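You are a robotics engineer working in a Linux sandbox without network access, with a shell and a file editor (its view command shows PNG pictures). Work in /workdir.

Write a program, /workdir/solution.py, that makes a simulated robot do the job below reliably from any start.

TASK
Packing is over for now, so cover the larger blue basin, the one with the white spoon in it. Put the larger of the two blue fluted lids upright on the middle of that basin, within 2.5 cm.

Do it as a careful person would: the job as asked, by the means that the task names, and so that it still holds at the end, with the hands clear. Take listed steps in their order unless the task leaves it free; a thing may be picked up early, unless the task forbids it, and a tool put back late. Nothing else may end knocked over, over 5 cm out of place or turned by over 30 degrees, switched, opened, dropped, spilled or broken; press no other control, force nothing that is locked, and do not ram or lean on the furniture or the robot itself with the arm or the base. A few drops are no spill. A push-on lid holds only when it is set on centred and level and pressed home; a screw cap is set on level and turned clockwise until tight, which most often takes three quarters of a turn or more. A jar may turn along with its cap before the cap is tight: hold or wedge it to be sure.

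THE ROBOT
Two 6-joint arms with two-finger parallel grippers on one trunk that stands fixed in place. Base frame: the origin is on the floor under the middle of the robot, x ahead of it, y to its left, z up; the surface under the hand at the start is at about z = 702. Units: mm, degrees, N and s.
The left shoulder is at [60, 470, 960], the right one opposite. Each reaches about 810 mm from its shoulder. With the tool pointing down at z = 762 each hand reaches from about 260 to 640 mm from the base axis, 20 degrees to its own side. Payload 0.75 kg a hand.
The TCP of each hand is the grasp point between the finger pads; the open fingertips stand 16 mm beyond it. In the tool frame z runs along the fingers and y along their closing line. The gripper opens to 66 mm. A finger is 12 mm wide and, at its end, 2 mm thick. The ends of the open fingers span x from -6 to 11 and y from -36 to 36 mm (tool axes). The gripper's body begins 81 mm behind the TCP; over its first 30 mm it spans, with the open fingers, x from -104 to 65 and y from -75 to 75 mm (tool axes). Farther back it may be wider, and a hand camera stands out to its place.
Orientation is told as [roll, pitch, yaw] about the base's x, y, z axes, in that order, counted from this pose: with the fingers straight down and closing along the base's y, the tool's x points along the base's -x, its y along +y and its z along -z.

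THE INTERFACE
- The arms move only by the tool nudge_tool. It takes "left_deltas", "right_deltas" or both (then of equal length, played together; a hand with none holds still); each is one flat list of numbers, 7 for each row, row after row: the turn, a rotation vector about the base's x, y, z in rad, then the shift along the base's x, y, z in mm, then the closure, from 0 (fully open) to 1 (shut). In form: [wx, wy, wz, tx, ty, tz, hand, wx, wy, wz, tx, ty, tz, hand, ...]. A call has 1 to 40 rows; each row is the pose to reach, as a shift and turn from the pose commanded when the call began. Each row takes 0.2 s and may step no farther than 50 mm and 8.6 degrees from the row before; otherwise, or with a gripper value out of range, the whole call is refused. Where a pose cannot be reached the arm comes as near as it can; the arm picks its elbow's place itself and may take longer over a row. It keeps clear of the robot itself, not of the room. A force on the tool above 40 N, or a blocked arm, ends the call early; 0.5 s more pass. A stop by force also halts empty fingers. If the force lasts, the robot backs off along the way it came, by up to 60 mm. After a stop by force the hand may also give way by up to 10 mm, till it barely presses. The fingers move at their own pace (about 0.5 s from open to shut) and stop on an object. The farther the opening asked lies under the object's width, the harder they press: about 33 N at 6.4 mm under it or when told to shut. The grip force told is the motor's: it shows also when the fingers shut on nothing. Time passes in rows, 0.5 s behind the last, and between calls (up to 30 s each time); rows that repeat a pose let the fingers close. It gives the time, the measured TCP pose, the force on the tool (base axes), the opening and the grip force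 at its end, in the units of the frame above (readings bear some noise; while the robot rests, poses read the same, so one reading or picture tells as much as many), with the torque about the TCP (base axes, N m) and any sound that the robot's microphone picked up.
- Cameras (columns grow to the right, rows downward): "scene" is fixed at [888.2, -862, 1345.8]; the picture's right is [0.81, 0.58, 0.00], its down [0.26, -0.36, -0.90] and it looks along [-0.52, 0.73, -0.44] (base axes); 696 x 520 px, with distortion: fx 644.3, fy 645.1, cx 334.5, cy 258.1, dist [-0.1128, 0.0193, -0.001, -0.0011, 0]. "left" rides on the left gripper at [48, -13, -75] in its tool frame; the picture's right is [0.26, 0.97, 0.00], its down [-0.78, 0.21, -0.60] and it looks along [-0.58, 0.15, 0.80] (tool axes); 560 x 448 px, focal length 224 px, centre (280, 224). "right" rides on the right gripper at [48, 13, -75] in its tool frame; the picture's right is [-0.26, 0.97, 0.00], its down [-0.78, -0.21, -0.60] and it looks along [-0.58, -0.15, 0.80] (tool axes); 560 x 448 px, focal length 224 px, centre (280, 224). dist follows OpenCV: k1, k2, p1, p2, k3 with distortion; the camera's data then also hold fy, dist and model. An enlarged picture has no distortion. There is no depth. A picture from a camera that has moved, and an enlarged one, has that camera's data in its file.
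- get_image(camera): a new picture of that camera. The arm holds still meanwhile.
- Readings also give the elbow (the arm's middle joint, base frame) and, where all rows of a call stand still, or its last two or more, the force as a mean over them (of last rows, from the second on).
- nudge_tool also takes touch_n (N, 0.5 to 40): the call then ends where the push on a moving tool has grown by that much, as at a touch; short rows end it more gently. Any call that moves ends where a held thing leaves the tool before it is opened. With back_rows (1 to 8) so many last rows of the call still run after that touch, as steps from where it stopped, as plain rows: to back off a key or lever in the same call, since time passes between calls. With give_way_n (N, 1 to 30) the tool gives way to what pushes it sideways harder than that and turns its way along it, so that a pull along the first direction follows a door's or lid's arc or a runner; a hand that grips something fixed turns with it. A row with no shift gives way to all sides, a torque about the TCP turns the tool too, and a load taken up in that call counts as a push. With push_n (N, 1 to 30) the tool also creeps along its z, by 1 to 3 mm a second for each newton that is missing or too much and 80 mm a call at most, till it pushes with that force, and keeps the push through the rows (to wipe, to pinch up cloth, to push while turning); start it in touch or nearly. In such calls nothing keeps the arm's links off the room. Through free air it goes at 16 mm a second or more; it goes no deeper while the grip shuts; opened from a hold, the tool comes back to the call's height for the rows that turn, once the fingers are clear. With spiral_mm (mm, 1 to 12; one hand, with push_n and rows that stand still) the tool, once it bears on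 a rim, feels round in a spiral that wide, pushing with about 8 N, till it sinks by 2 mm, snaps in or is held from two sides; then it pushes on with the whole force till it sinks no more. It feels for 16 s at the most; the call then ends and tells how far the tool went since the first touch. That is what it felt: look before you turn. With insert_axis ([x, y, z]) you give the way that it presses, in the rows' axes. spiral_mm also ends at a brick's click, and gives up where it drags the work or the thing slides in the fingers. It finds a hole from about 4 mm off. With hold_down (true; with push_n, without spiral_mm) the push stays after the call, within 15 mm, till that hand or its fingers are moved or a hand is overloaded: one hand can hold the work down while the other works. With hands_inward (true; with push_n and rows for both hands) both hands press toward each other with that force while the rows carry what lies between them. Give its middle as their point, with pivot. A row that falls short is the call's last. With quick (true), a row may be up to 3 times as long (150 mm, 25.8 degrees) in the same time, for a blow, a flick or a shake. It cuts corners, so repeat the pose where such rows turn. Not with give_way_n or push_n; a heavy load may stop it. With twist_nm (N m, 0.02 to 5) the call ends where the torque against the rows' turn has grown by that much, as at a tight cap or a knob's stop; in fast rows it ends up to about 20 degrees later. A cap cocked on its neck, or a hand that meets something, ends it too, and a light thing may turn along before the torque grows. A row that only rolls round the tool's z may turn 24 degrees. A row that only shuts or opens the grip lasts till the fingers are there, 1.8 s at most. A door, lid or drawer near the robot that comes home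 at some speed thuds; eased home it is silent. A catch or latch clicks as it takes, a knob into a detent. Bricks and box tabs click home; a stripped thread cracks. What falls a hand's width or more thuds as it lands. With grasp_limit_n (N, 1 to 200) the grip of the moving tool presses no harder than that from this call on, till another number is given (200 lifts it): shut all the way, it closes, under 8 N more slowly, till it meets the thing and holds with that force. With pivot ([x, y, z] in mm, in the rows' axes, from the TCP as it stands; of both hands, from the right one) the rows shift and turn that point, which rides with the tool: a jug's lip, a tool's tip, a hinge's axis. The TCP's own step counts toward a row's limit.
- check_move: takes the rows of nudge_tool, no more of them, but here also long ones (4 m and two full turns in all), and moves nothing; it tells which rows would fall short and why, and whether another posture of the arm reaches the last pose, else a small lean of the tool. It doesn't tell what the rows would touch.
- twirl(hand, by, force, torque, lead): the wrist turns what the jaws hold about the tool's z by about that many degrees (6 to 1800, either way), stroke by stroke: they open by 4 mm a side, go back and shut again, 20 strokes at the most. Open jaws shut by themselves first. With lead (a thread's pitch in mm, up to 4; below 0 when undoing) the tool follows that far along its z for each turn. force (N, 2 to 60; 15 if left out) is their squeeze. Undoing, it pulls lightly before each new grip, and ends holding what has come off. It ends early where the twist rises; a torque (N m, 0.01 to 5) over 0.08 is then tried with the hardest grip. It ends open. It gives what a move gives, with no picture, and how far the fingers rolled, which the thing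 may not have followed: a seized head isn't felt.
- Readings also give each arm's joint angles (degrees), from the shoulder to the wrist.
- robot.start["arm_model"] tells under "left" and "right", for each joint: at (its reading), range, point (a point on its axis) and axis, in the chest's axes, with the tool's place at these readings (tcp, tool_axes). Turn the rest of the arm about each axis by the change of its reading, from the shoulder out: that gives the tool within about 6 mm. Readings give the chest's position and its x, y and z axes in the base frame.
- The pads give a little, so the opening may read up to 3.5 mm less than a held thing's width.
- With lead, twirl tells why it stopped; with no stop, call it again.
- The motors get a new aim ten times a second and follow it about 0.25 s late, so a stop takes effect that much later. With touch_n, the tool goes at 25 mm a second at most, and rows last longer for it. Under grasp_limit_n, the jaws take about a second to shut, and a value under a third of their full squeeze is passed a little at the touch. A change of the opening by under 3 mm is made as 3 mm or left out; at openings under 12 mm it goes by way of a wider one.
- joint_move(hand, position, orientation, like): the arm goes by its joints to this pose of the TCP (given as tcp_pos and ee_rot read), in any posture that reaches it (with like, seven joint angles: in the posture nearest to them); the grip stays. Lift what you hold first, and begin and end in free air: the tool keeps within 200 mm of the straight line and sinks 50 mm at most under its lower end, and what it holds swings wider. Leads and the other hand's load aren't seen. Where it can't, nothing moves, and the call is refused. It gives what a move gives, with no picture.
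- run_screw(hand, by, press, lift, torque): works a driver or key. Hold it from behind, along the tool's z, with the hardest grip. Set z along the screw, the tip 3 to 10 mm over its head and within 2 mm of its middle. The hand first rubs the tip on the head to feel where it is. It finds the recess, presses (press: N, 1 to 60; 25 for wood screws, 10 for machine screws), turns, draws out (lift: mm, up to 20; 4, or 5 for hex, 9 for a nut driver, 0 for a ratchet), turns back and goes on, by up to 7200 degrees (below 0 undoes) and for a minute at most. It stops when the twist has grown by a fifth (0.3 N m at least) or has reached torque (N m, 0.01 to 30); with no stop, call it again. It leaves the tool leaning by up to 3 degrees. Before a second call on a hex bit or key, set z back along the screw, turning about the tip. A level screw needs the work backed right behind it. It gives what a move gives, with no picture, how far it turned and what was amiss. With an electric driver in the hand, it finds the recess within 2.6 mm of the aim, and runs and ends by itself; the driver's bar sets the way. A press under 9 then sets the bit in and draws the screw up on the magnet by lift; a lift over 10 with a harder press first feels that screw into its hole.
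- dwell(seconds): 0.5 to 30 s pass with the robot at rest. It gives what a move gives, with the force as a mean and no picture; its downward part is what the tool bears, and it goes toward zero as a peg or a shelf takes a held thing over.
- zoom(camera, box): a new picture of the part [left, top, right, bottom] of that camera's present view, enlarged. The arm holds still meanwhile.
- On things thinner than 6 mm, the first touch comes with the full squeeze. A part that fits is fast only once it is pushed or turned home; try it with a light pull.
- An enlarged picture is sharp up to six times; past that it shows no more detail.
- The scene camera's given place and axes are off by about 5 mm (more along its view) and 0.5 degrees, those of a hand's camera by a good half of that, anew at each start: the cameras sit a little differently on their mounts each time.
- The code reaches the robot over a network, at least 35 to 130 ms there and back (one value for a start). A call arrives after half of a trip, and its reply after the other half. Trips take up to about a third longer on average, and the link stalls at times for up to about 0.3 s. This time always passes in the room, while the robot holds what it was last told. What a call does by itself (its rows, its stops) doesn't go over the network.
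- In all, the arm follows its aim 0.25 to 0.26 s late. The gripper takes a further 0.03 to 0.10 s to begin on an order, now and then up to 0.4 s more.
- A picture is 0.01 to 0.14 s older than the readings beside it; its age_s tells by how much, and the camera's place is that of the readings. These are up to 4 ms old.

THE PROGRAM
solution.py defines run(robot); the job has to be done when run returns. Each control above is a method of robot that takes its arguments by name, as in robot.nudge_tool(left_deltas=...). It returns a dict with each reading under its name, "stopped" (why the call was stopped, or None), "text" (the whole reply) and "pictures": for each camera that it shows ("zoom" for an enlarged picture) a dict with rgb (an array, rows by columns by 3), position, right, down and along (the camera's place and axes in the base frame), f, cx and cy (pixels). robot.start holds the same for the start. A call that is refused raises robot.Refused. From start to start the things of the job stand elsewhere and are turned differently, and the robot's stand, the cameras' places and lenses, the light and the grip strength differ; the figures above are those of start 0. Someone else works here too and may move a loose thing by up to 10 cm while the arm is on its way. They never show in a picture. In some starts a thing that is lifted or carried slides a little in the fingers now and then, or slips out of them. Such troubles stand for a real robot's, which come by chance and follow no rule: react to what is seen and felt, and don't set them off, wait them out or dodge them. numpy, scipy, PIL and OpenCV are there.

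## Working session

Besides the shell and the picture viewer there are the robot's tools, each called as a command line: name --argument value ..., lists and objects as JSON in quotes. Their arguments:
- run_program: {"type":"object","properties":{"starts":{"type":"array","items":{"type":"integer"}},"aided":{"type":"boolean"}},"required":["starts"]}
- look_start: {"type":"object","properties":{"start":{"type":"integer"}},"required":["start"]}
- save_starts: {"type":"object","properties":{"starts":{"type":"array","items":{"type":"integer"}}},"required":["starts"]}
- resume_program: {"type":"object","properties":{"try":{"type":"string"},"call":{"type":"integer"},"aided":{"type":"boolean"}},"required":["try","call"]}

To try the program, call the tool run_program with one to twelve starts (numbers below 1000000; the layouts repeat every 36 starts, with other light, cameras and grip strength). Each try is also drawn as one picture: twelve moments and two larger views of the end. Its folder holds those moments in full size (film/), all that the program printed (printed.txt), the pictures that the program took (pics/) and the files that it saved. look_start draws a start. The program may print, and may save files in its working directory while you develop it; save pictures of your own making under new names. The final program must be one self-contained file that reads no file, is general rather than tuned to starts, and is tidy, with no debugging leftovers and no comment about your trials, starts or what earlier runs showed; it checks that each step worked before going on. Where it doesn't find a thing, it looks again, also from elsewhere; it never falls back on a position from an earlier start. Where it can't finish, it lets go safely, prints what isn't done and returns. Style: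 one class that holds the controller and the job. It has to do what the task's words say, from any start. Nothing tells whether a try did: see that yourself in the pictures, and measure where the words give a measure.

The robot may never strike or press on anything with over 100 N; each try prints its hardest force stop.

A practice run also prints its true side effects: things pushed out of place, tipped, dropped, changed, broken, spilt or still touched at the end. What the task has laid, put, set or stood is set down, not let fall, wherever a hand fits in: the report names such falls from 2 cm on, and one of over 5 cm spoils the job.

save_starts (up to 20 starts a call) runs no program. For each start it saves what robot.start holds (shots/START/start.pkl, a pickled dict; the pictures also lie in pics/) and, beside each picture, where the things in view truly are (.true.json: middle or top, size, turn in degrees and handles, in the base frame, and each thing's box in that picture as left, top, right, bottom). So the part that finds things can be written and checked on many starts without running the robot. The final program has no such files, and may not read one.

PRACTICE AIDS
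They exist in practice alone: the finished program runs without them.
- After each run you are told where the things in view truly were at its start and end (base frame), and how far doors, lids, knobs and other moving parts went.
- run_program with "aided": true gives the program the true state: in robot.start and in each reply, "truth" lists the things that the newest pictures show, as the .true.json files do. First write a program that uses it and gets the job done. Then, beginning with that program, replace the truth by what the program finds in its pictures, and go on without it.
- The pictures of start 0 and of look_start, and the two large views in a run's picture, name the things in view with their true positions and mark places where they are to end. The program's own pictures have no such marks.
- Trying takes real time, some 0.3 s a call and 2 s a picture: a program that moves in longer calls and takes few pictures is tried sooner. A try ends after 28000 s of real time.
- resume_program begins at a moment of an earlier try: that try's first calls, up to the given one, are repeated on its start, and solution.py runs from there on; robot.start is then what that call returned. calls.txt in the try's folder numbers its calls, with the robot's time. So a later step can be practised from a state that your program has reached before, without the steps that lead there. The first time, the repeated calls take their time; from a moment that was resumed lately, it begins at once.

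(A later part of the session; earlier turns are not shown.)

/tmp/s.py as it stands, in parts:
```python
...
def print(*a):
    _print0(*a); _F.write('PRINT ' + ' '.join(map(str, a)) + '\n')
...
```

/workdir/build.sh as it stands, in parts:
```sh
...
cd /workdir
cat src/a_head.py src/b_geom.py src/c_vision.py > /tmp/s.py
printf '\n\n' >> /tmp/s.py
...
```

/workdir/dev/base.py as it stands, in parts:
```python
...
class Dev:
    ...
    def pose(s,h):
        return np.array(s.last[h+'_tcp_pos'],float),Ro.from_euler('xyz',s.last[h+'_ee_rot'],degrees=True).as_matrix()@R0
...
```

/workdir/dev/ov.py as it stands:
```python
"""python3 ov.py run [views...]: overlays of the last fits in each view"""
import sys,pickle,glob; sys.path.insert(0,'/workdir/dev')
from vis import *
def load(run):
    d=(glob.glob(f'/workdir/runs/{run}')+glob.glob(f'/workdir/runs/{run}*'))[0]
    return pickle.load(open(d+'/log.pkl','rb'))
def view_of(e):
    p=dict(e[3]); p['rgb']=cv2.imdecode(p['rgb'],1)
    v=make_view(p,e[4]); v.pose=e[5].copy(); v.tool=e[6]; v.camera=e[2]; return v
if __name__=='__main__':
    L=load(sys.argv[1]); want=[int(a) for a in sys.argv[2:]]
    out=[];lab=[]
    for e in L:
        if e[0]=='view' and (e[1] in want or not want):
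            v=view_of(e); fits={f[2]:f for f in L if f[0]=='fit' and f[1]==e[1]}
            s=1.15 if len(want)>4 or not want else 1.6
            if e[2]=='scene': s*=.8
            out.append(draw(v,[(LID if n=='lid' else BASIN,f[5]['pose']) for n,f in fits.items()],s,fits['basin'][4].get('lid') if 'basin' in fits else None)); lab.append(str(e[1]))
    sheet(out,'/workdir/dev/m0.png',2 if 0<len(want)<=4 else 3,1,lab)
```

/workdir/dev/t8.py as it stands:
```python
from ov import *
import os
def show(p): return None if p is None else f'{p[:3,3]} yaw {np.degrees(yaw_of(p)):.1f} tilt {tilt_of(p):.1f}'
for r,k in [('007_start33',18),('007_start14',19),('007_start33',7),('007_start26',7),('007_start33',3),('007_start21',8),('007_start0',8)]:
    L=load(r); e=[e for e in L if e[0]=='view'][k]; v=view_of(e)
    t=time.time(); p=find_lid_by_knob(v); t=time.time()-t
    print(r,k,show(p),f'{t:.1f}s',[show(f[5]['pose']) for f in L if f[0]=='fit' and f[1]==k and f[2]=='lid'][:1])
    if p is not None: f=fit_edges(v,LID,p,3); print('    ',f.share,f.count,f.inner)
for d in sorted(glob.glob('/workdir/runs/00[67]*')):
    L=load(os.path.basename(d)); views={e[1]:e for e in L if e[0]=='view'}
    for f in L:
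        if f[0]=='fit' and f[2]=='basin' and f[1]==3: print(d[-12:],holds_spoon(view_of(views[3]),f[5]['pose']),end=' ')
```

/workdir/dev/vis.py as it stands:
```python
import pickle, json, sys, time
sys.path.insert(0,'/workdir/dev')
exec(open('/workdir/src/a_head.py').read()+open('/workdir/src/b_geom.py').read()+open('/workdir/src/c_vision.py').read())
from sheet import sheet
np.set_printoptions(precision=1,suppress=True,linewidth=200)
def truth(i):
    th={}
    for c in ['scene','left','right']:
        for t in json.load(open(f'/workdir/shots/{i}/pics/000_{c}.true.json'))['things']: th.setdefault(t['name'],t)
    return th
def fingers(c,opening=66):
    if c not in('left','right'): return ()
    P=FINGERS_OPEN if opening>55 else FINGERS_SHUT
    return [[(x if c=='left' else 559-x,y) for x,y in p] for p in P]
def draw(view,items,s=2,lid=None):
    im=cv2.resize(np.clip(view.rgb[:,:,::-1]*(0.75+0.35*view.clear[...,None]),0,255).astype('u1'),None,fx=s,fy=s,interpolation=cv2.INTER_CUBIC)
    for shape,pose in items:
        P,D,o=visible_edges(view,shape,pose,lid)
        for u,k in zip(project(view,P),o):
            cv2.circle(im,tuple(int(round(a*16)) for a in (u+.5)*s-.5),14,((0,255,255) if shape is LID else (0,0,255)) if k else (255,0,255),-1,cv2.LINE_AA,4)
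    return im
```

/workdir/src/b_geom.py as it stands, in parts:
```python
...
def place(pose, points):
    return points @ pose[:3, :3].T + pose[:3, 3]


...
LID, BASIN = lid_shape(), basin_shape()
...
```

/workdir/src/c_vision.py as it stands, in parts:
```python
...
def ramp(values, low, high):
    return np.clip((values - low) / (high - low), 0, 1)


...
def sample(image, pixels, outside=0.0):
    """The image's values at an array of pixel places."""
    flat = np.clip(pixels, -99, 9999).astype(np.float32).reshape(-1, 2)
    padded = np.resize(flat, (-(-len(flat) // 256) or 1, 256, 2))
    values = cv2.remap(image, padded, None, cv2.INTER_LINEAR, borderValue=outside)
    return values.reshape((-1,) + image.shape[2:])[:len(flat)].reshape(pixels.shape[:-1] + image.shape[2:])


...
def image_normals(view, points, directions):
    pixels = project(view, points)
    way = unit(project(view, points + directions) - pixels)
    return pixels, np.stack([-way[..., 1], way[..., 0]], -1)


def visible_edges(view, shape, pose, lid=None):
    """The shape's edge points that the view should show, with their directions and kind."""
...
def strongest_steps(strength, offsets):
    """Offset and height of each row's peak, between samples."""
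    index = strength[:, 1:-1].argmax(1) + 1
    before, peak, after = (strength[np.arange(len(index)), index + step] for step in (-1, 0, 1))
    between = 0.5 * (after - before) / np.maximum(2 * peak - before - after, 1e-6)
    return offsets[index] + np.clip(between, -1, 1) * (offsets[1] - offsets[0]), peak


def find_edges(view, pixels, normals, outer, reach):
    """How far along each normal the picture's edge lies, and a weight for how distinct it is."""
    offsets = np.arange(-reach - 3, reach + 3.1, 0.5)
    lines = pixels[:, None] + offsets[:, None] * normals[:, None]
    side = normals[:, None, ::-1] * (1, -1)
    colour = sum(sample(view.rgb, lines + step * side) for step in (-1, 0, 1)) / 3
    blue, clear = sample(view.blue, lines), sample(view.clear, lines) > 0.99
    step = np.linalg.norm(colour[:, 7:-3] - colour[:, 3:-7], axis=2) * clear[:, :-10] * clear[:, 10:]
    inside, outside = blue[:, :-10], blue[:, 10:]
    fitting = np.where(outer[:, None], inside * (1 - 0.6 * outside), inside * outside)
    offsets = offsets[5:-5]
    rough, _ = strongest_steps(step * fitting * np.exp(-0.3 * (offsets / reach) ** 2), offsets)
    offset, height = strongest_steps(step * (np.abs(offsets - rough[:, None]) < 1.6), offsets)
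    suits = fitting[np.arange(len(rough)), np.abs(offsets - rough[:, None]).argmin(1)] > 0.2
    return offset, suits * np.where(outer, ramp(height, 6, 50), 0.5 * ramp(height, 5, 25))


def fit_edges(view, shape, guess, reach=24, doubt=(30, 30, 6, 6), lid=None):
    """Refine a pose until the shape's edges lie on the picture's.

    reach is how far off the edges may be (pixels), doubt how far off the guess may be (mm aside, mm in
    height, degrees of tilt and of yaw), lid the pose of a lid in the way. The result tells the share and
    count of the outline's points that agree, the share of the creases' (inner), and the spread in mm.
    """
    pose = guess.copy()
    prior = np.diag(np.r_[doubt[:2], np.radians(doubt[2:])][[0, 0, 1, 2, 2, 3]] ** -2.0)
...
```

```bash
cd /workdir && python3 - <<'E'
p='src/c_vision.py'; s=open(p).read()
a=s.index("def find_edges"); b=s.index("def fit_edges")
s=s[:a]+'''def find_edges(view, pixels, normals, outer, reach):
    """How far along each normal the picture's edge lies, and a weight for how distinct it is.

    The outline shows as a step in colour, a crease as a dark line.
    """
    offsets = np.arange(-reach - 3, reach + 3.1, 0.5)
    lines = pixels[:, None] + offsets[:, None] * normals[:, None]
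    side = normals[:, None, ::-1] * (1, -1)
    colour = sum(sample(view.rgb, lines + step * side) for step in (-1, 0, 1)) / 3
    blue, clear = sample(view.blue, lines), sample(view.clear, lines) > 0.99
    step = np.linalg.norm(colour[:, 7:-3] - colour[:, 3:-7], axis=2)
    valley = 2 * (colour[:, 8:-2] + colour[:, 2:-8] - 2 * colour[:, 5:-5])[..., 1]
    strength = np.where(outer[:, None], step, np.maximum(valley, 0)) * clear[:, :-10] * clear[:, 10:]
    inside, outside = blue[:, :-10], blue[:, 10:]
    fitting = np.where(outer[:, None], inside * (1 - 0.6 * outside), np.maximum(inside, outside))
    offsets = offsets[5:-5]
    rough, _ = strongest_steps(strength * fitting * np.exp(-0.3 * (offsets / reach) ** 2), offsets)
    offset, height = strongest_steps(strength * (np.abs(offsets - rough[:, None]) < 1.6), offsets)
    suits = fitting[np.arange(len(rough)), np.abs(offsets - rough[:, None]).argmin(1)] > 0.2
    return offset, suits * np.where(outer, ramp(height, 6, 50), 0.6 * ramp(height, 3, 20))


'''+s[b:]
open(p,'w').write(s)
E
cd dev && cat > t9.py <<'E'
from ov import *
import os
# per-part offsets of creases in trusted views
acc={}
for d in sorted(glob.glob('/workdir/runs/00[67]*')):
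    L=load(os.path.basename(d)); views={e[1]:e for e in L if e[0]=='view'}
    for f in L:
        if f[0]=='fit' and f[5]['share']>0.93 and f[5]['count']>75:
            shape=LID if f[2]=='lid' else BASIN
            v=view_of(views[f[1]]); r=fit_edges(v,shape,f[5]['pose'],3); pose=r.pose
            P,D,o=visible_edges(v,shape,pose); px,n=image_normals(v,P,D); off,w=find_edges(v,px,n,o,3)
            loc=place(np.linalg.inv(pose),P); mm=((P-v.pose[:3,3])@v.pose[:3,2])/224
            acc.setdefault((f[2],'inner'),[]).append(r.inner)
            for l,oo,a,ww,m in zip(loc,o,off,w,mm):
                k='outer' if oo else 'recess' if shape is BASIN else 'base' if l[2]<5 else 'knob' if l[2]>40 else 'groove'
                if k in('base','recess','outer'): k+='_x' if abs(l[0])>108 else '_y'
                acc.setdefault((f[2],k),[]).append((a*m,ww,abs(a)<1 and ww>.05))
for k,a in sorted(acc.items()):
    a=np.array(a)
    print(k,np.round(np.percentile(a,[0,25,50]),2).tolist() if a.ndim==1 else (len(a),np.round(np.percentile(a[a[:,1]>.05,0],[25,50,75]),2).tolist(),a[:,1].mean().round(2),a[:,2].mean().round(2)))
E
python3 t9.py; python3 t8.py
```

```text
('basin', 'inner') [0.11, 0.27, 0.46]
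('basin', 'outer_x') (876, [-0.13, -0.0, 0.13], np.float64(0.99), np.float64(0.97))
('basin', 'outer_y') (861, [-0.04, 0.07, 0.21], np.float64(0.97), np.float64(0.94))
('basin', 'recess_x') (458, [-1.7, -1.24, -0.85], np.float64(0.59), np.float64(0.48))
('basin', 'recess_y') (537, [-1.7, -1.37, -0.64], np.float64(0.58), np.float64(0.42))
('lid', 'base_x') (26, [-2.36, -1.89, -1.22], np.float64(0.47), np.float64(0.12))
('lid', 'base_y') (99, [-0.48, 0.01, 0.96], np.float64(0.57), np.float64(0.59))
('lid', 'groove') (2106, [-0.78, -0.0, 0.83], np.float64(0.43), np.float64(0.55))
('lid', 'inner') [0.41, 0.48, 0.52]
('lid', 'knob') (558, [0.14, 1.01, 1.67], np.float64(0.58), np.float64(0.34))
('lid', 'outer_x') (1695, [-0.15, 0.03, 0.2], np.float64(0.98), np.float64(0.98))
('lid', 'outer_y') (2359, [-0.15, -0.02, 0.1], np.float64(0.99), np.float64(0.99))
007_start33 18 [323.5  59.  788.2] yaw 2.6 tilt 1.6 3.7s ['[323.9  58.5 788.9] yaw 3.0 tilt 1.9']
     0.8484848484848485 112 0.4823529411764706
007_start14 19 [372.2  69.5 786.6] yaw 1.2 tilt 2.5 3.3s ['[373.3  68.3 785.4] yaw 1.2 tilt 4.3']
     0.9296875 119 0.47674418604651164
007_start33 7 [283.7 404.  706.7] yaw 3.2 tilt 2.1 2.6s ['[284.8 404.  705.5] yaw 3.1 tilt 1.8']
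     0.9132947976878613 158 0.5978260869565217
007_start26 7 [375.4 247.6 699.8] yaw 178.3 tilt 3.5 2.7s ['[375.6 247.6 699.8] yaw -1.7 tilt 3.3']
     0.9944444444444445 179 0.6777777777777778
007_start33 3 None 7.4s []
007_start21 8 [373.7  90.6 708.9] yaw 1.4 tilt 2.6 3.1s ['[373.7  90.6 708.8] yaw 1.4 tilt 2.7']
     0.98 147 0.4716981132075472
007_start0 8 None 2.3s ['[332.7 134.6 703. ] yaw 0.2 tilt 1.1']
s/006_start9 True s/007_start0 True s/007_start0 True /007_start11 True /007_start14 True /007_start14 True /007_start21 True /007_start26 True s/007_start3 True /007_start33 True s/007_start7 True s/007_start7 True 
```

```bash
cd /workdir && ls && cat build.sh && cat src/a_head.py src/b_geom.py
```

```text
build.sh
dev
pics
runs
shots
solution.py
src
start0
#!/bin/bash
cd /workdir
cat src/a_head.py src/b_geom.py src/c_vision.py > /tmp/s.py
printf '\n\n' >> /tmp/s.py
cat src/d_arm.py src/e_job.py >> /tmp/s.py
[ "$1" = final ] || cat dev/debug.py >> /tmp/s.py
python3 - <<'P'
import re
s=open('/tmp/s.py').read()
s=re.sub(r'\n{4,}','\n\n\n',s)
open('/workdir/solution.py','w').write(s)
compile(s,'solution.py','exec')
P
"""Cover the large blue basin with the large fluted lid.

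Lid and basin are found by their colour and then measured by fitting their known outlines to the
edges in a hand camera's picture. All fine moves are made relative to such a measurement, since the
arm's own readings are off by millimetres and degrees. Lengths are in mm, poses are 4 x 4 matrices.
"""
from types import SimpleNamespace

import cv2
import numpy as np
from scipy.spatial.transform import Rotation

TABLE_Z = 702.0
UP = np.array([0.0, 0.0, 1.0])

# ---------------------------------------------------------------------------------------- poses


def frame(position=(0, 0, 0), rotation=None):
    pose = np.eye(4)
    pose[:3, 3] = position
    if rotation is not None:
        pose[:3, :3] = rotation
    return pose


def turn(vector):
    return Rotation.from_rotvec(np.array(vector, float)).as_matrix()


def turn_between(start, end):
    """The rotation vector that takes one pose's axes to another's."""
    return Rotation.from_matrix(end[:3, :3] @ start[:3, :3].T).as_rotvec()


def difference(start, end):
    """The shift and the turn that take one pose to another, as six numbers."""
    return np.r_[end[:3, 3] - start[:3, 3], turn_between(start, end)]


def stepped(pose, step):
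    return frame(pose[:3, 3] + step[:3], turn(step[3:]) @ pose[:3, :3])


def about(pivot, rotation):
    return frame(pivot - rotation @ pivot, rotation)


def level_pose(x, y, z, yaw):
    return frame((x, y, z), turn(UP * yaw))


def shifted(pose, shift):
    return frame(shift) @ pose


def raised(pose, height):
    return shifted(pose, UP * height)


def aligned(pose, yaw):
    """Of a thing's two like poses, half a turn apart, the one nearer to this yaw."""
    return pose if np.cos(yaw_of(pose) - yaw) >= 0 else pose @ level_pose(0, 0, 0, np.pi)


def distance_between(one, other):
    """How far apart two poses are, seen from above."""
    return np.linalg.norm(one[:2, 3] - other[:2, 3])


def place(pose, points):
    return points @ pose[:3, :3].T + pose[:3, 3]


def yaw_of(pose):
    return np.arctan2(pose[1, 0], pose[0, 0])


def tilt_of(pose):
    return np.degrees(np.arccos(np.clip(pose[2, 2], -1, 1)))


def unit(vectors):
    return vectors / np.maximum(np.linalg.norm(vectors, axis=-1, keepdims=True), 1e-9)


# --------------------------------------------------------------------------------------- shapes
# A thing's frame has its origin under the middle of its foot and x along its length.

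LID_HALF = (116.0, 78.0)
FLANGE_Z = 3.5
DOME_HALF = (109.5, 71.0)
DOME = [(1.0, 3.5), (0.97, 11), (0.9, 20), (0.8, 27.5), (0.7, 31.5), (0.55, 34.5)]  # scale, height
GROOVES = [[(27, 4.5, 32), (49, 9.5, 32), (70, 14.8, 29.5), (81, 16.8, 27), (97, 20.1, 18)],
           [(22, 14.3, 32), (45, 29.4, 32.3), (66, 41, 29.3), (76.6, 46.7, 26.3), (91.4, 56.5, 18)],
           [(10.5, 24, 32), (17.7, 37.6, 31.5), (24.2, 51.2, 27), (28.5, 59, 21)]]
KNOB_TOP = 48.0
KNOB_WIDTH = 23.0  # across the flats of the hexagon, two of which face the lid's long sides
RIM_Z = 83.0
RIM_QUARTER = [(144.6, 0), (146.3, 10.2), (146.0, 19.2), (144.7, 26.8), (142.6, 34.2), (142.4, 44.9),
               (141.3, 51.4), (140.0, 56.6), (137.8, 61.4), (128.4, 74.1), (123.8, 82.0), (120.3, 85.8),
               (115.0, 89.8), (108.5, 92.7), (102.3, 93.8), (90.7, 93.9), (79.0, 93.0), (61.1, 94.1),
               (48.2, 94.5), (35.2, 94.1), (24.1, 93.2), (7.4, 94.4), (0, 94.4)]
RIM_HALF = (146.3, 94.5)
RECESS_HALF = (117.4, 79.7)
BASIN_FOOT_HALF = (92.0, 60.0)


def rounded_quarter(half, radius):
    angles = np.linspace(0, np.pi / 2, 10)
    arc = np.array(half) - radius + radius * np.c_[np.cos(angles), np.sin(angles)]
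    return np.vstack([(half[0], 0), arc, (0, half[1])])


def along(line, count):
    """Evenly spaced points on a polyline, and its direction at each."""
    line = np.array(line, float)
    run = np.r_[0, np.cumsum(np.linalg.norm(np.diff(line, axis=0), axis=1))]
    stations = (np.arange(count) + 0.5) / count * run[-1]

    def at(distance):
        return np.stack([np.interp(distance, run, column) for column in line.T], 1)

    return at(stations), unit(at(stations + 1) - at(stations - 1))


def ring(quarter, z, count):
    """Points and anticlockwise directions of a level outline given by its first quadrant."""
    q = np.array(quarter, float)
    loop = np.vstack([q, q[-2::-1] * (-1, 1), -q[1:], q[-2::-1] * (1, -1)])
    return along(np.c_[loop, np.full(len(loop), z)], count)


def hexagon(width, z, count):
    angles = np.radians(np.arange(7) * 60)
    return along(np.c_[width / 3 ** 0.5 * np.c_[np.cos(angles), np.sin(angles)], np.full(7, z)], count)


def make_shape(name, outline, thickness, creases, body, face):
    """The outline is the thing's outer edge and creases are the fainter edges within it.

    The points of body span its bulk, those of face lie on its well lit upper side.
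    """
    parts = [outline] + creases
    points = np.vstack([part[0] for part in parts])
    return SimpleNamespace(name=name, points=points, directions=np.vstack([part[1] for part in parts]),
                           outer=np.arange(len(points)) < len(outline[0]), thickness=thickness,
                           body=np.vstack(body), face=np.vstack(face))


def lid_shape():
    flange, dome = rounded_quarter(LID_HALF, 18.5), rounded_quarter(DOME_HALF, 20)
    grooves = [along(np.array(line) * (sx, sy, 1), 6) for line in GROOVES for sx in (1, -1) for sy in (1, -1)]
    creases = grooves + [ring(dome, FLANGE_Z, 60), hexagon(KNOB_WIDTH - 0.5, KNOB_TOP - 0.5, 18)]
    body = [ring(flange, 0, 20)[0]] + [ring(dome * scale, z, 12)[0] for scale, z in DOME[2::2]]
    face = [ring(dome * scale, z, 16)[0] for scale, z in (DOME[1], DOME[-1])]
    return make_shape("lid", ring(flange, FLANGE_Z, 180), FLANGE_Z, creases, body, face)


def basin_shape():
    recess = ring(rounded_quarter(RECESS_HALF, 19), RIM_Z, 100)
    body = [ring(RIM_QUARTER, RIM_Z, 24)[0], ring(rounded_quarter(BASIN_FOOT_HALF, 20), 0, 16)[0]]
    face = [ring(rounded_quarter((131, 87), 35), RIM_Z, 32)[0]]
    return make_shape("basin", ring(RIM_QUARTER, RIM_Z, 200), 4.0, [recess], body, face)


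LID, BASIN = lid_shape(), basin_shape()


def box_distance(points, half, radius):
    """Signed level distance of points from a rounded rectangle about the origin."""
    beyond = np.abs(points[..., :2]) - half + radius
    return np.linalg.norm(np.maximum(beyond, 0), axis=-1) + np.minimum(beyond.max(-1), 0) - radius


def beside_basin(basin, points):
    """How far outside the basin's rim the points are, seen from above."""
    return box_distance(place(np.linalg.inv(basin), points), RIM_HALF, 42)


def behind_lid(lid, points, eye, rise=0.0):
    """Which of the points do those parts of a lid hide, or nearly hide, that rise so far above them?"""
    inverse = np.linalg.inv(lid)
    points, eye = place(inverse, points), place(inverse, eye)
    slices = [(LID_HALF, 18.5, 0.0), (LID_HALF, 18.5, FLANGE_Z), ((11, 11), 11, 40), ((11, 11), 11, KNOB_TOP)]
    slices += [(np.array(DOME_HALF) * scale, 20 * scale, z) for scale, z in DOME[1:]]
    hidden = np.zeros(len(points), bool)
    for half, radius, z in slices:
        crossing = points + ((z - points[:, 2]) / (eye[2] - points[:, 2]))[:, None] * (eye - points)
        hidden |= (z > points[:, 2] + rise) & (box_distance(crossing, half, radius) < 2.5)
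    return hidden
```

```bash
cd /workdir && cat src/c_vision.py
```

```text
# --------------------------------------------------------------------------------------- vision

# Where the fingers show in the left hand's camera, with a margin; the right one's is mirrored.
FINGERS_OPEN = [[(0, 148), (222, 143), (222, 186), (128, 385), (70, 448), (0, 448)],
                [(349, 180), (336, 208), (368, 400), (392, 448), (560, 448), (560, 268), (490, 252)]]
FINGERS_SHUT = [[(0, 448), (0, 260), (40, 180), (80, 160), (268, 152), (310, 168), (420, 195), (500, 225),
                 (560, 330), (560, 448)]]


def finger_outlines(hand, opening):
    polygons = FINGERS_OPEN if opening > 55 else FINGERS_SHUT
    return [[(x if hand == "left" else 559 - x, y) for x, y in polygon] for polygon in polygons]


def ramp(values, low, high):
    return np.clip((values - low) / (high - low), 0, 1)


def colour_masks(rgb):
    """How blue each pixel is, and how much it looks like the light plastic rather than the deep blue cloth."""
    red, green, blue = rgb.transpose(2, 0, 1)
    lightness = green / (blue + 1)
    bluish = ramp((blue - red) / (blue + 10), 0.22, 0.38) * ramp(blue, 30, 50) * ramp(-lightness, -0.97, -0.9)
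    return bluish, bluish * ramp(lightness, 0.53, 0.61)


def fine_lines(rgb):
    """Thin lines and edges as two channels: cosine and sine of twice their normal's angle, times 0 to 1."""
    shade = np.log(cv2.GaussianBlur(rgb[..., 1], (0, 0), 0.9) + 30)
    xx, yy, xy = (cv2.Sobel(shade, cv2.CV_32F, dx, dy, scale=0.25) for dx, dy in ((2, 0), (0, 2), (1, 1)))
    bend = np.dstack([xx - yy, 2 * xy]) * np.sign(xx + yy)[..., None]
    return unit(bend) * ramp(np.linalg.norm(bend, axis=2, keepdims=True), 0.002, 0.008)


def doubled(directions):
    x, y = directions[..., 0], directions[..., 1]
    return np.stack([x * x - y * y, 2 * x * y], -1)


def make_view(picture, covered=()):
    """A picture made ready for measuring; covered lists polygons in which nothing can be seen."""
    lens = np.array([[picture["f"], 0, picture["cx"] - 0.5],
                     [0, picture.get("fy", picture["f"]), picture["cy"] - 0.5], [0, 0, 1]])
    rgb = np.ascontiguousarray(picture["rgb"], np.float32)
    if picture.get("dist") is not None:
        rgb = cv2.undistort(rgb, lens, np.array(picture["dist"], float))
    rgb = cv2.GaussianBlur(rgb, (0, 0), 0.7)
    clear = np.ones(rgb.shape[:2], np.float32)
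    for polygon in covered:
        cv2.fillPoly(clear, [np.array(polygon, np.int32)], 0)
    axes = Rotation.from_matrix(np.array([picture["right"], picture["down"], picture["along"]]).T).as_matrix()
    blue, plastic = colour_masks(rgb)
    return SimpleNamespace(pose=frame(picture["position"], axes), lens=lens, rgb=rgb, clear=clear,
                           blue=blue, plastic=plastic, lines=fine_lines(rgb) * clear[..., None])


def project(view, points):
    seen = (points - view.pose[:3, 3]) @ view.pose[:3, :3] @ view.lens.T
    return seen[..., :2] / np.maximum(seen[..., 2:], 1)


def sample(image, pixels, outside=0.0):
    """The image's values at an array of pixel places."""
    flat = np.clip(pixels, -99, 9999).astype(np.float32).reshape(-1, 2)
    padded = np.resize(flat, (-(-len(flat) // 256) or 1, 256, 2))
    values = cv2.remap(image, padded, None, cv2.INTER_LINEAR, borderValue=outside)
    return values.reshape((-1,) + image.shape[2:])[:len(flat)].reshape(pixels.shape[:-1] + image.shape[2:])


def pose_grid(xs, ys, z, yaws):
    x, y, yaw = (axis.ravel() for axis in np.meshgrid(xs, ys, yaws))
    poses = np.tile(np.eye(4), (len(x), 1, 1))
    poses[:, :3, :3] = turn(yaw[:, None] * UP)
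    poses[:, :3, 3] = np.c_[x, y, np.full(len(x), z)]
    return poses


def place_all(poses, points):
    return points @ poses[:, :3, :3].transpose(0, 2, 1) + poses[:, None, :3, 3]


def silhouette_scores(view, shape, poses, filling, plastic):
    """How well the shape fills a blue patch of the picture, for each pose (0 to 1)."""
    angles = np.linspace(0, 2 * np.pi, 24, endpoint=False)
    rays = np.c_[np.cos(angles), np.sin(angles)].astype(np.float32)
    pixels = project(view, place_all(poses, shape.body)).astype(np.float32)
    middle = (pixels.max(1, keepdims=True) + pixels.min(1, keepdims=True)) / 2
    extent = ((pixels - middle) @ rays.T).max(1)
    border = (extent[:, None] / np.maximum(rays @ rays.T, 1e-3)).min(2)[..., None] * rays
    edge, beyond = sample(filling, middle + 0.88 * border, 0.5), sample(plastic, middle + 1.12 * border, 0.5)
    face = sample(plastic, project(view, place_all(poses, shape.face)), 0.5)
    return (edge * (1 - beyond)).mean(1) * face.mean(1)


def search_table(view, shape, area, other=None, count=2):
    """The likeliest level poses of the shape on the table, as (score, pose), the best first.

    area is (x from, x to, y from, y to); other is (shape, pose) of a thing to be disregarded.
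    """
    red, _, blue = view.rgb.transpose(2, 0, 1)
    known = view.clear * ~((red > 80) & (blue < 0.6 * red))  # cardboard may stand in the way
    if other is not None:
        hull = cv2.convexHull(project(view, place(other[1], other[0].body)).clip(-9999, 9999).astype(np.int32))
        cv2.fillConvexPoly(known, hull, 0)
    plastic, filling = (cv2.blur(mask * known + 0.5 * (1 - known), (5, 5))
                        for mask in (view.plastic, view.plastic if shape is LID else view.blue))
    poses = pose_grid(np.arange(area[0], area[1], 14), np.arange(area[2], area[3], 14), TABLE_Z,
                      np.radians(np.arange(-90, 90, 12)))
    spots = sample(plastic, project(view, place_all(poses, shape.face[::4])), 0.5)
    poses = poses[(spots.mean(1) > 0.55)]
    scores = silhouette_scores(view, shape, poses, filling, plastic) if len(poses) else np.zeros(0)
    found = []
    while len(found) < count and scores.any():
        best = poses[scores.argmax()]
        steps = np.arange(-12, 13, 3)
        near = pose_grid(best[0, 3] + steps, best[1, 3] + steps, TABLE_Z, yaw_of(best) + np.radians(steps))
        finer = silhouette_scores(view, shape, near, filling, plastic)
        found.append((finer.max(), near[finer.argmax()]))
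        scores[np.linalg.norm(poses[:, :2, 3] - best[:2, 3], axis=1) < 100] = 0
    return sorted(found, key=lambda entry: -entry[0])


def image_normals(view, points, directions):
    pixels = project(view, points)
    way = unit(project(view, points + directions) - pixels)
    return pixels, np.stack([-way[..., 1], way[..., 0]], -1)


def visible_edges(view, shape, pose, lid=None):
    """The shape's edge points that the view should show, with their directions and kind."""
    eye = view.pose[:3, 3]
    points, directions = place(pose, shape.points), shape.directions @ pose[:3, :3].T
    facing = ((eye - points) * np.cross(directions, pose[:3, 2])).sum(1) > 0
    points = points - np.outer(facing & shape.outer, shape.thickness * pose[:3, 2])
    shown = sample(view.clear, project(view, points)) > 0.99
    if shape is LID:
        shown &= ~behind_lid(pose, points, eye, rise=7) | (facing & shape.outer)
    elif lid is not None:
        shown &= ~behind_lid(lid, points, eye)
    return points[shown], directions[shown], shape.outer[shown]


def strongest_steps(strength, offsets):
    """Offset and height of each row's peak, between samples."""
    index = strength[:, 1:-1].argmax(1) + 1
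    before, peak, after = (strength[np.arange(len(index)), index + step] for step in (-1, 0, 1))
    between = 0.5 * (after - before) / np.maximum(2 * peak - before - after, 1e-6)
    return offsets[index] + np.clip(between, -1, 1) * (offsets[1] - offsets[0]), peak


def find_edges(view, pixels, normals, outer, reach):
    """How far along each normal the picture's edge lies, and a weight for how distinct it is.

    The outline shows as a step in colour, a crease as a dark line.
    """
    offsets = np.arange(-reach - 3, reach + 3.1, 0.5)
    lines = pixels[:, None] + offsets[:, None] * normals[:, None]
    side = normals[:, None, ::-1] * (1, -1)
    colour = sum(sample(view.rgb, lines + step * side) for step in (-1, 0, 1)) / 3
    blue, clear = sample(view.blue, lines), sample(view.clear, lines) > 0.99
    step = np.linalg.norm(colour[:, 7:-3] - colour[:, 3:-7], axis=2)
    valley = 2 * (colour[:, 8:-2] + colour[:, 2:-8] - 2 * colour[:, 5:-5])[..., 1]
    strength = np.where(outer[:, None], step, np.maximum(valley, 0)) * clear[:, :-10] * clear[:, 10:]
    inside, outside = blue[:, :-10], blue[:, 10:]
    fitting = np.where(outer[:, None], inside * (1 - 0.6 * outside), np.maximum(inside, outside))
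    offsets = offsets[5:-5]
    rough, _ = strongest_steps(strength * fitting * np.exp(-0.3 * (offsets / reach) ** 2), offsets)
    offset, height = strongest_steps(strength * (np.abs(offsets - rough[:, None]) < 1.6), offsets)
    suits = fitting[np.arange(len(rough)), np.abs(offsets - rough[:, None]).argmin(1)] > 0.2
    return offset, suits * np.where(outer, ramp(height, 6, 50), 0.6 * ramp(height, 3, 20))


def fit_edges(view, shape, guess, reach=24, doubt=(30, 30, 6, 6), lid=None):
    """Refine a pose until the shape's edges lie on the picture's.

    reach is how far off the edges may be (pixels), doubt how far off the guess may be (mm aside, mm in
    height, degrees of tilt and of yaw), lid the pose of a lid in the way. The result tells the share and
    count of the outline's points that agree, the share of the creases' (inner), and the spread in mm.
    """
    pose = guess.copy()
    prior = np.diag(np.r_[doubt[:2], np.radians(doubt[2:])][[0, 0, 1, 2, 2, 3]] ** -2.0)
    result = SimpleNamespace(pose=pose, share=0.0, count=0, spread=np.inf, inner=0.0)
    for width in np.maximum(reach * 0.65 ** np.arange(9), 2).round():
        points, directions, outer = visible_edges(view, shape, pose, lid)
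        if outer.sum() < 12:
            return result
        pixels, normals = image_normals(view, points, directions)
        offset, weight = find_edges(view, pixels, normals, outer, width)
        weight *= outer | (width <= 3)
        targets, local = pixels + offset[:, None] * normals, place(np.linalg.inv(pose), points)
        for tolerance in np.maximum(width * np.array([0.6, 0.3, 0.15]), 0.6):
            points = place(pose, local)
            pixels = project(view, points)
            error = ((targets - pixels) * normals).sum(1)
            slope = np.stack([((project(view, points + 0.01 * axis) - pixels) * normals).sum(1) * 100
                              for axis in np.eye(3)], 1)
            jacobian = np.hstack([slope, np.cross(points - pose[:3, 3], slope)])
            trust = weight / (1 + (error / tolerance) ** 2) ** 2
            normal = jacobian.T @ (jacobian * trust[:, None]) + prior
            pull = jacobian.T @ (trust * error) + prior @ difference(pose, guess)
            pose = stepped(pose, np.linalg.solve(normal, pull))
    agree = (np.abs(error) < 1.0) & (weight > 0.05)
    spread = np.sqrt(np.linalg.eigvalsh(np.linalg.inv(normal)[:3, :3])[-1])
    return SimpleNamespace(pose=pose, share=agree[outer].mean(), count=int(agree[outer].sum()), spread=spread,
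                           inner=agree[~outer].sum() / max((~outer).sum(), 10))




def find_on_table(view, shape, guess, lid=None):
    """Fit a thing that stands on the table at the guess, or failing that within 13 cm of it."""
    x, y = guess[:2, 3]
    fits = [fit_edges(view, shape, guess, lid=lid)]
    if fits[0].share < 0.9 or fits[0].spread > 3:
        nearby = search_table(view, shape, (x - 130, x + 130, y - 130, y + 130), None if lid is None else (LID, lid))
        fits += [fit_edges(view, shape, pose, reach, lid=lid) for _, pose in nearby for reach in (8, 20)]
    fits = [fit for fit in fits if fit.share > 0.45 and fit.count >= 55 and fit.spread < 4 and tilt_of(fit.pose) < 11
            and abs(fit.pose[2, 3] - TABLE_Z) < 30 and (shape is BASIN or fit.inner > 0.4)]
    return aligned(max(fits, key=agreement).pose, yaw_of(guess)) if fits else None


def agreement(fit):
    return fit.count * (0.5 + fit.inner)


def holds_spoon(view, basin):
    x, y = np.meshgrid(np.arange(-100, 101, 4), np.arange(-64, 65, 4))
    red, _, blue = sample(view.rgb, project(view, place(basin, np.dstack([x, y, 0 * x + 45])))).transpose(2, 0, 1)
    return np.mean((red > 0.65 * blue) & (red > 0.6 * np.median(blue))) > 0.03


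def knob_spots(view, distance):
    """The picture's likeliest places for a lid's knob at about this distance: grooves run out from a ring."""
    scale = view.lens[0, 0] / distance
    offsets = np.dstack(np.meshgrid(*2 * [np.arange(-int(55 * scale), int(55 * scale) + 1)]))
    radius, outward = np.linalg.norm(offsets, axis=2) / scale, unit(offsets)

    def roundness(region):
        kernel = (doubled(outward) * region[..., None] / region.sum()).astype(np.float32)
        return sum(cv2.filter2D(view.lines[..., k] * view.blue, -1, kernel[..., k]) for k in (0, 1))

    rays = [-roundness((radius > 22) & (radius < 55) & (outward @ (np.cos(angle), np.sin(angle)) > 0.8))
            for angle in np.radians(np.arange(0, 360, 60))]
    score = np.exp(np.log(np.clip(rays, 0.02, 0.5)).mean(0)) * (roundness((radius > 9) & (radius < 18)) + 0.3)
    score *= ramp(cv2.blur(np.maximum(view.plastic, 1 - view.clear), 2 * (int(80 * scale),)), 0.6, 0.85)
    rows, columns = np.nonzero((score == cv2.dilate(score, np.ones((9, 9)))) & (score > max(0.04, 0.5 * score.max())))
    order = np.argsort(-score[rows, columns])[:3]
    return np.c_[columns[order], rows[order]]


def line_scores(view, poses, blur):
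    """How well the lid's outline and grooves run along the picture's lines, for each pose."""
    lines = cv2.GaussianBlur(view.lines * cv2.dilate(view.plastic, np.ones((5, 5)))[..., None], (0, 0), blur)
    chosen = np.r_[np.flatnonzero(LID.outer)[::4], np.flatnonzero(~LID.outer)[::2]]
    scores = []
    for part in np.array_split(poses.astype(np.float32), len(poses) // 3000 + 1):
        pixels, ahead = (project(view, place_all(part, LID.points[chosen] + step * LID.directions[chosen]))
                         for step in (0, 1))
        scores.append(-(sample(lines, pixels) * doubled(unit(ahead - pixels))).sum(2).mean(1))
    return np.concatenate(scores)


def best_lid_fit(view, poses, blur, tries, doubt):
    """Fit the lid from the best of many poses. This also tells blue from blue, where it lies on the basin."""
    scores, fits = line_scores(view, poses, blur), []
    corners = place_all(poses, LID.body[2:20:5])
    for _ in range(tries):
        best = scores.argmax()
        fits.append(fit_edges(view, LID, poses[best], 2 + 2 * blur, doubt))
        scores[np.linalg.norm(corners - corners[best], axis=2).max(1) < 6 * blur] = -1
    return max(fits, key=agreement)


def find_lid_by_knob(view):
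    """Find a lid that may lie aslant, on the basin or against it."""
    eye = view.pose[:3, 3]
    tilts = [(x, y, 0) for x in range(-48, 49, 8) for y in range(-48, 49, 8) if np.hypot(x, y) < 50]
    axes = (turn(np.radians(tilts))[:, None] @ turn(np.radians(np.arange(0, 180, 5))[:, None] * UP)).reshape(-1, 3, 3)
    fits = []
    for spot in knob_spots(view, 1.05 * (eye[2] - TABLE_Z - 95)):
        ray = view.pose[:3, :3] @ np.linalg.solve(view.lens, np.r_[spot, 1])
        knobs = eye + ray * ((TABLE_Z + np.arange(45, 150, 12) - eye[2]) / ray[2])[:, None]
        poses = np.tile(np.eye(4), (len(knobs), len(axes), 1, 1))
        poses[..., :3, :3], poses[..., :3, 3] = axes, knobs[:, None] - (KNOB_TOP - 3) * axes[:, :, 2]
        poses = poses.reshape(-1, 4, 4)
        poses = poses[place_all(poses, LID.body[:20:2])[..., 2].min(1) > TABLE_Z - 20]
        poses = poses[sample(view.blue, project(view, place_all(poses, LID.face[:16])), 1).mean(1) > 0.6]
        if len(poses):
            fits.append(best_lid_fit(view, poses, 2.0, 12, (30, 30, 10, 10)))
    fits = [fit for fit in fits if fit.share > 0.5 and fit.count >= 55 and fit.inner > 0.4
            and place(fit.pose, LID.body)[:, 2].min() > TABLE_Z - 25]
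    return max(fits, key=agreement).pose if fits else None


def follow_lid(view, guess, span, doubt):
    """Fit the lid where it is known to be within span (mm aside, mm in height) of the guess."""
    aside, up = (np.linspace(-size, size, 2 * int(size / 1.5) + 1) for size in span)
    poses = np.array([shifted(guess, (x, y, z)) for x in aside for y in aside for z in up])
    return best_lid_fit(view, poses, 2.0, 3, doubt)
```

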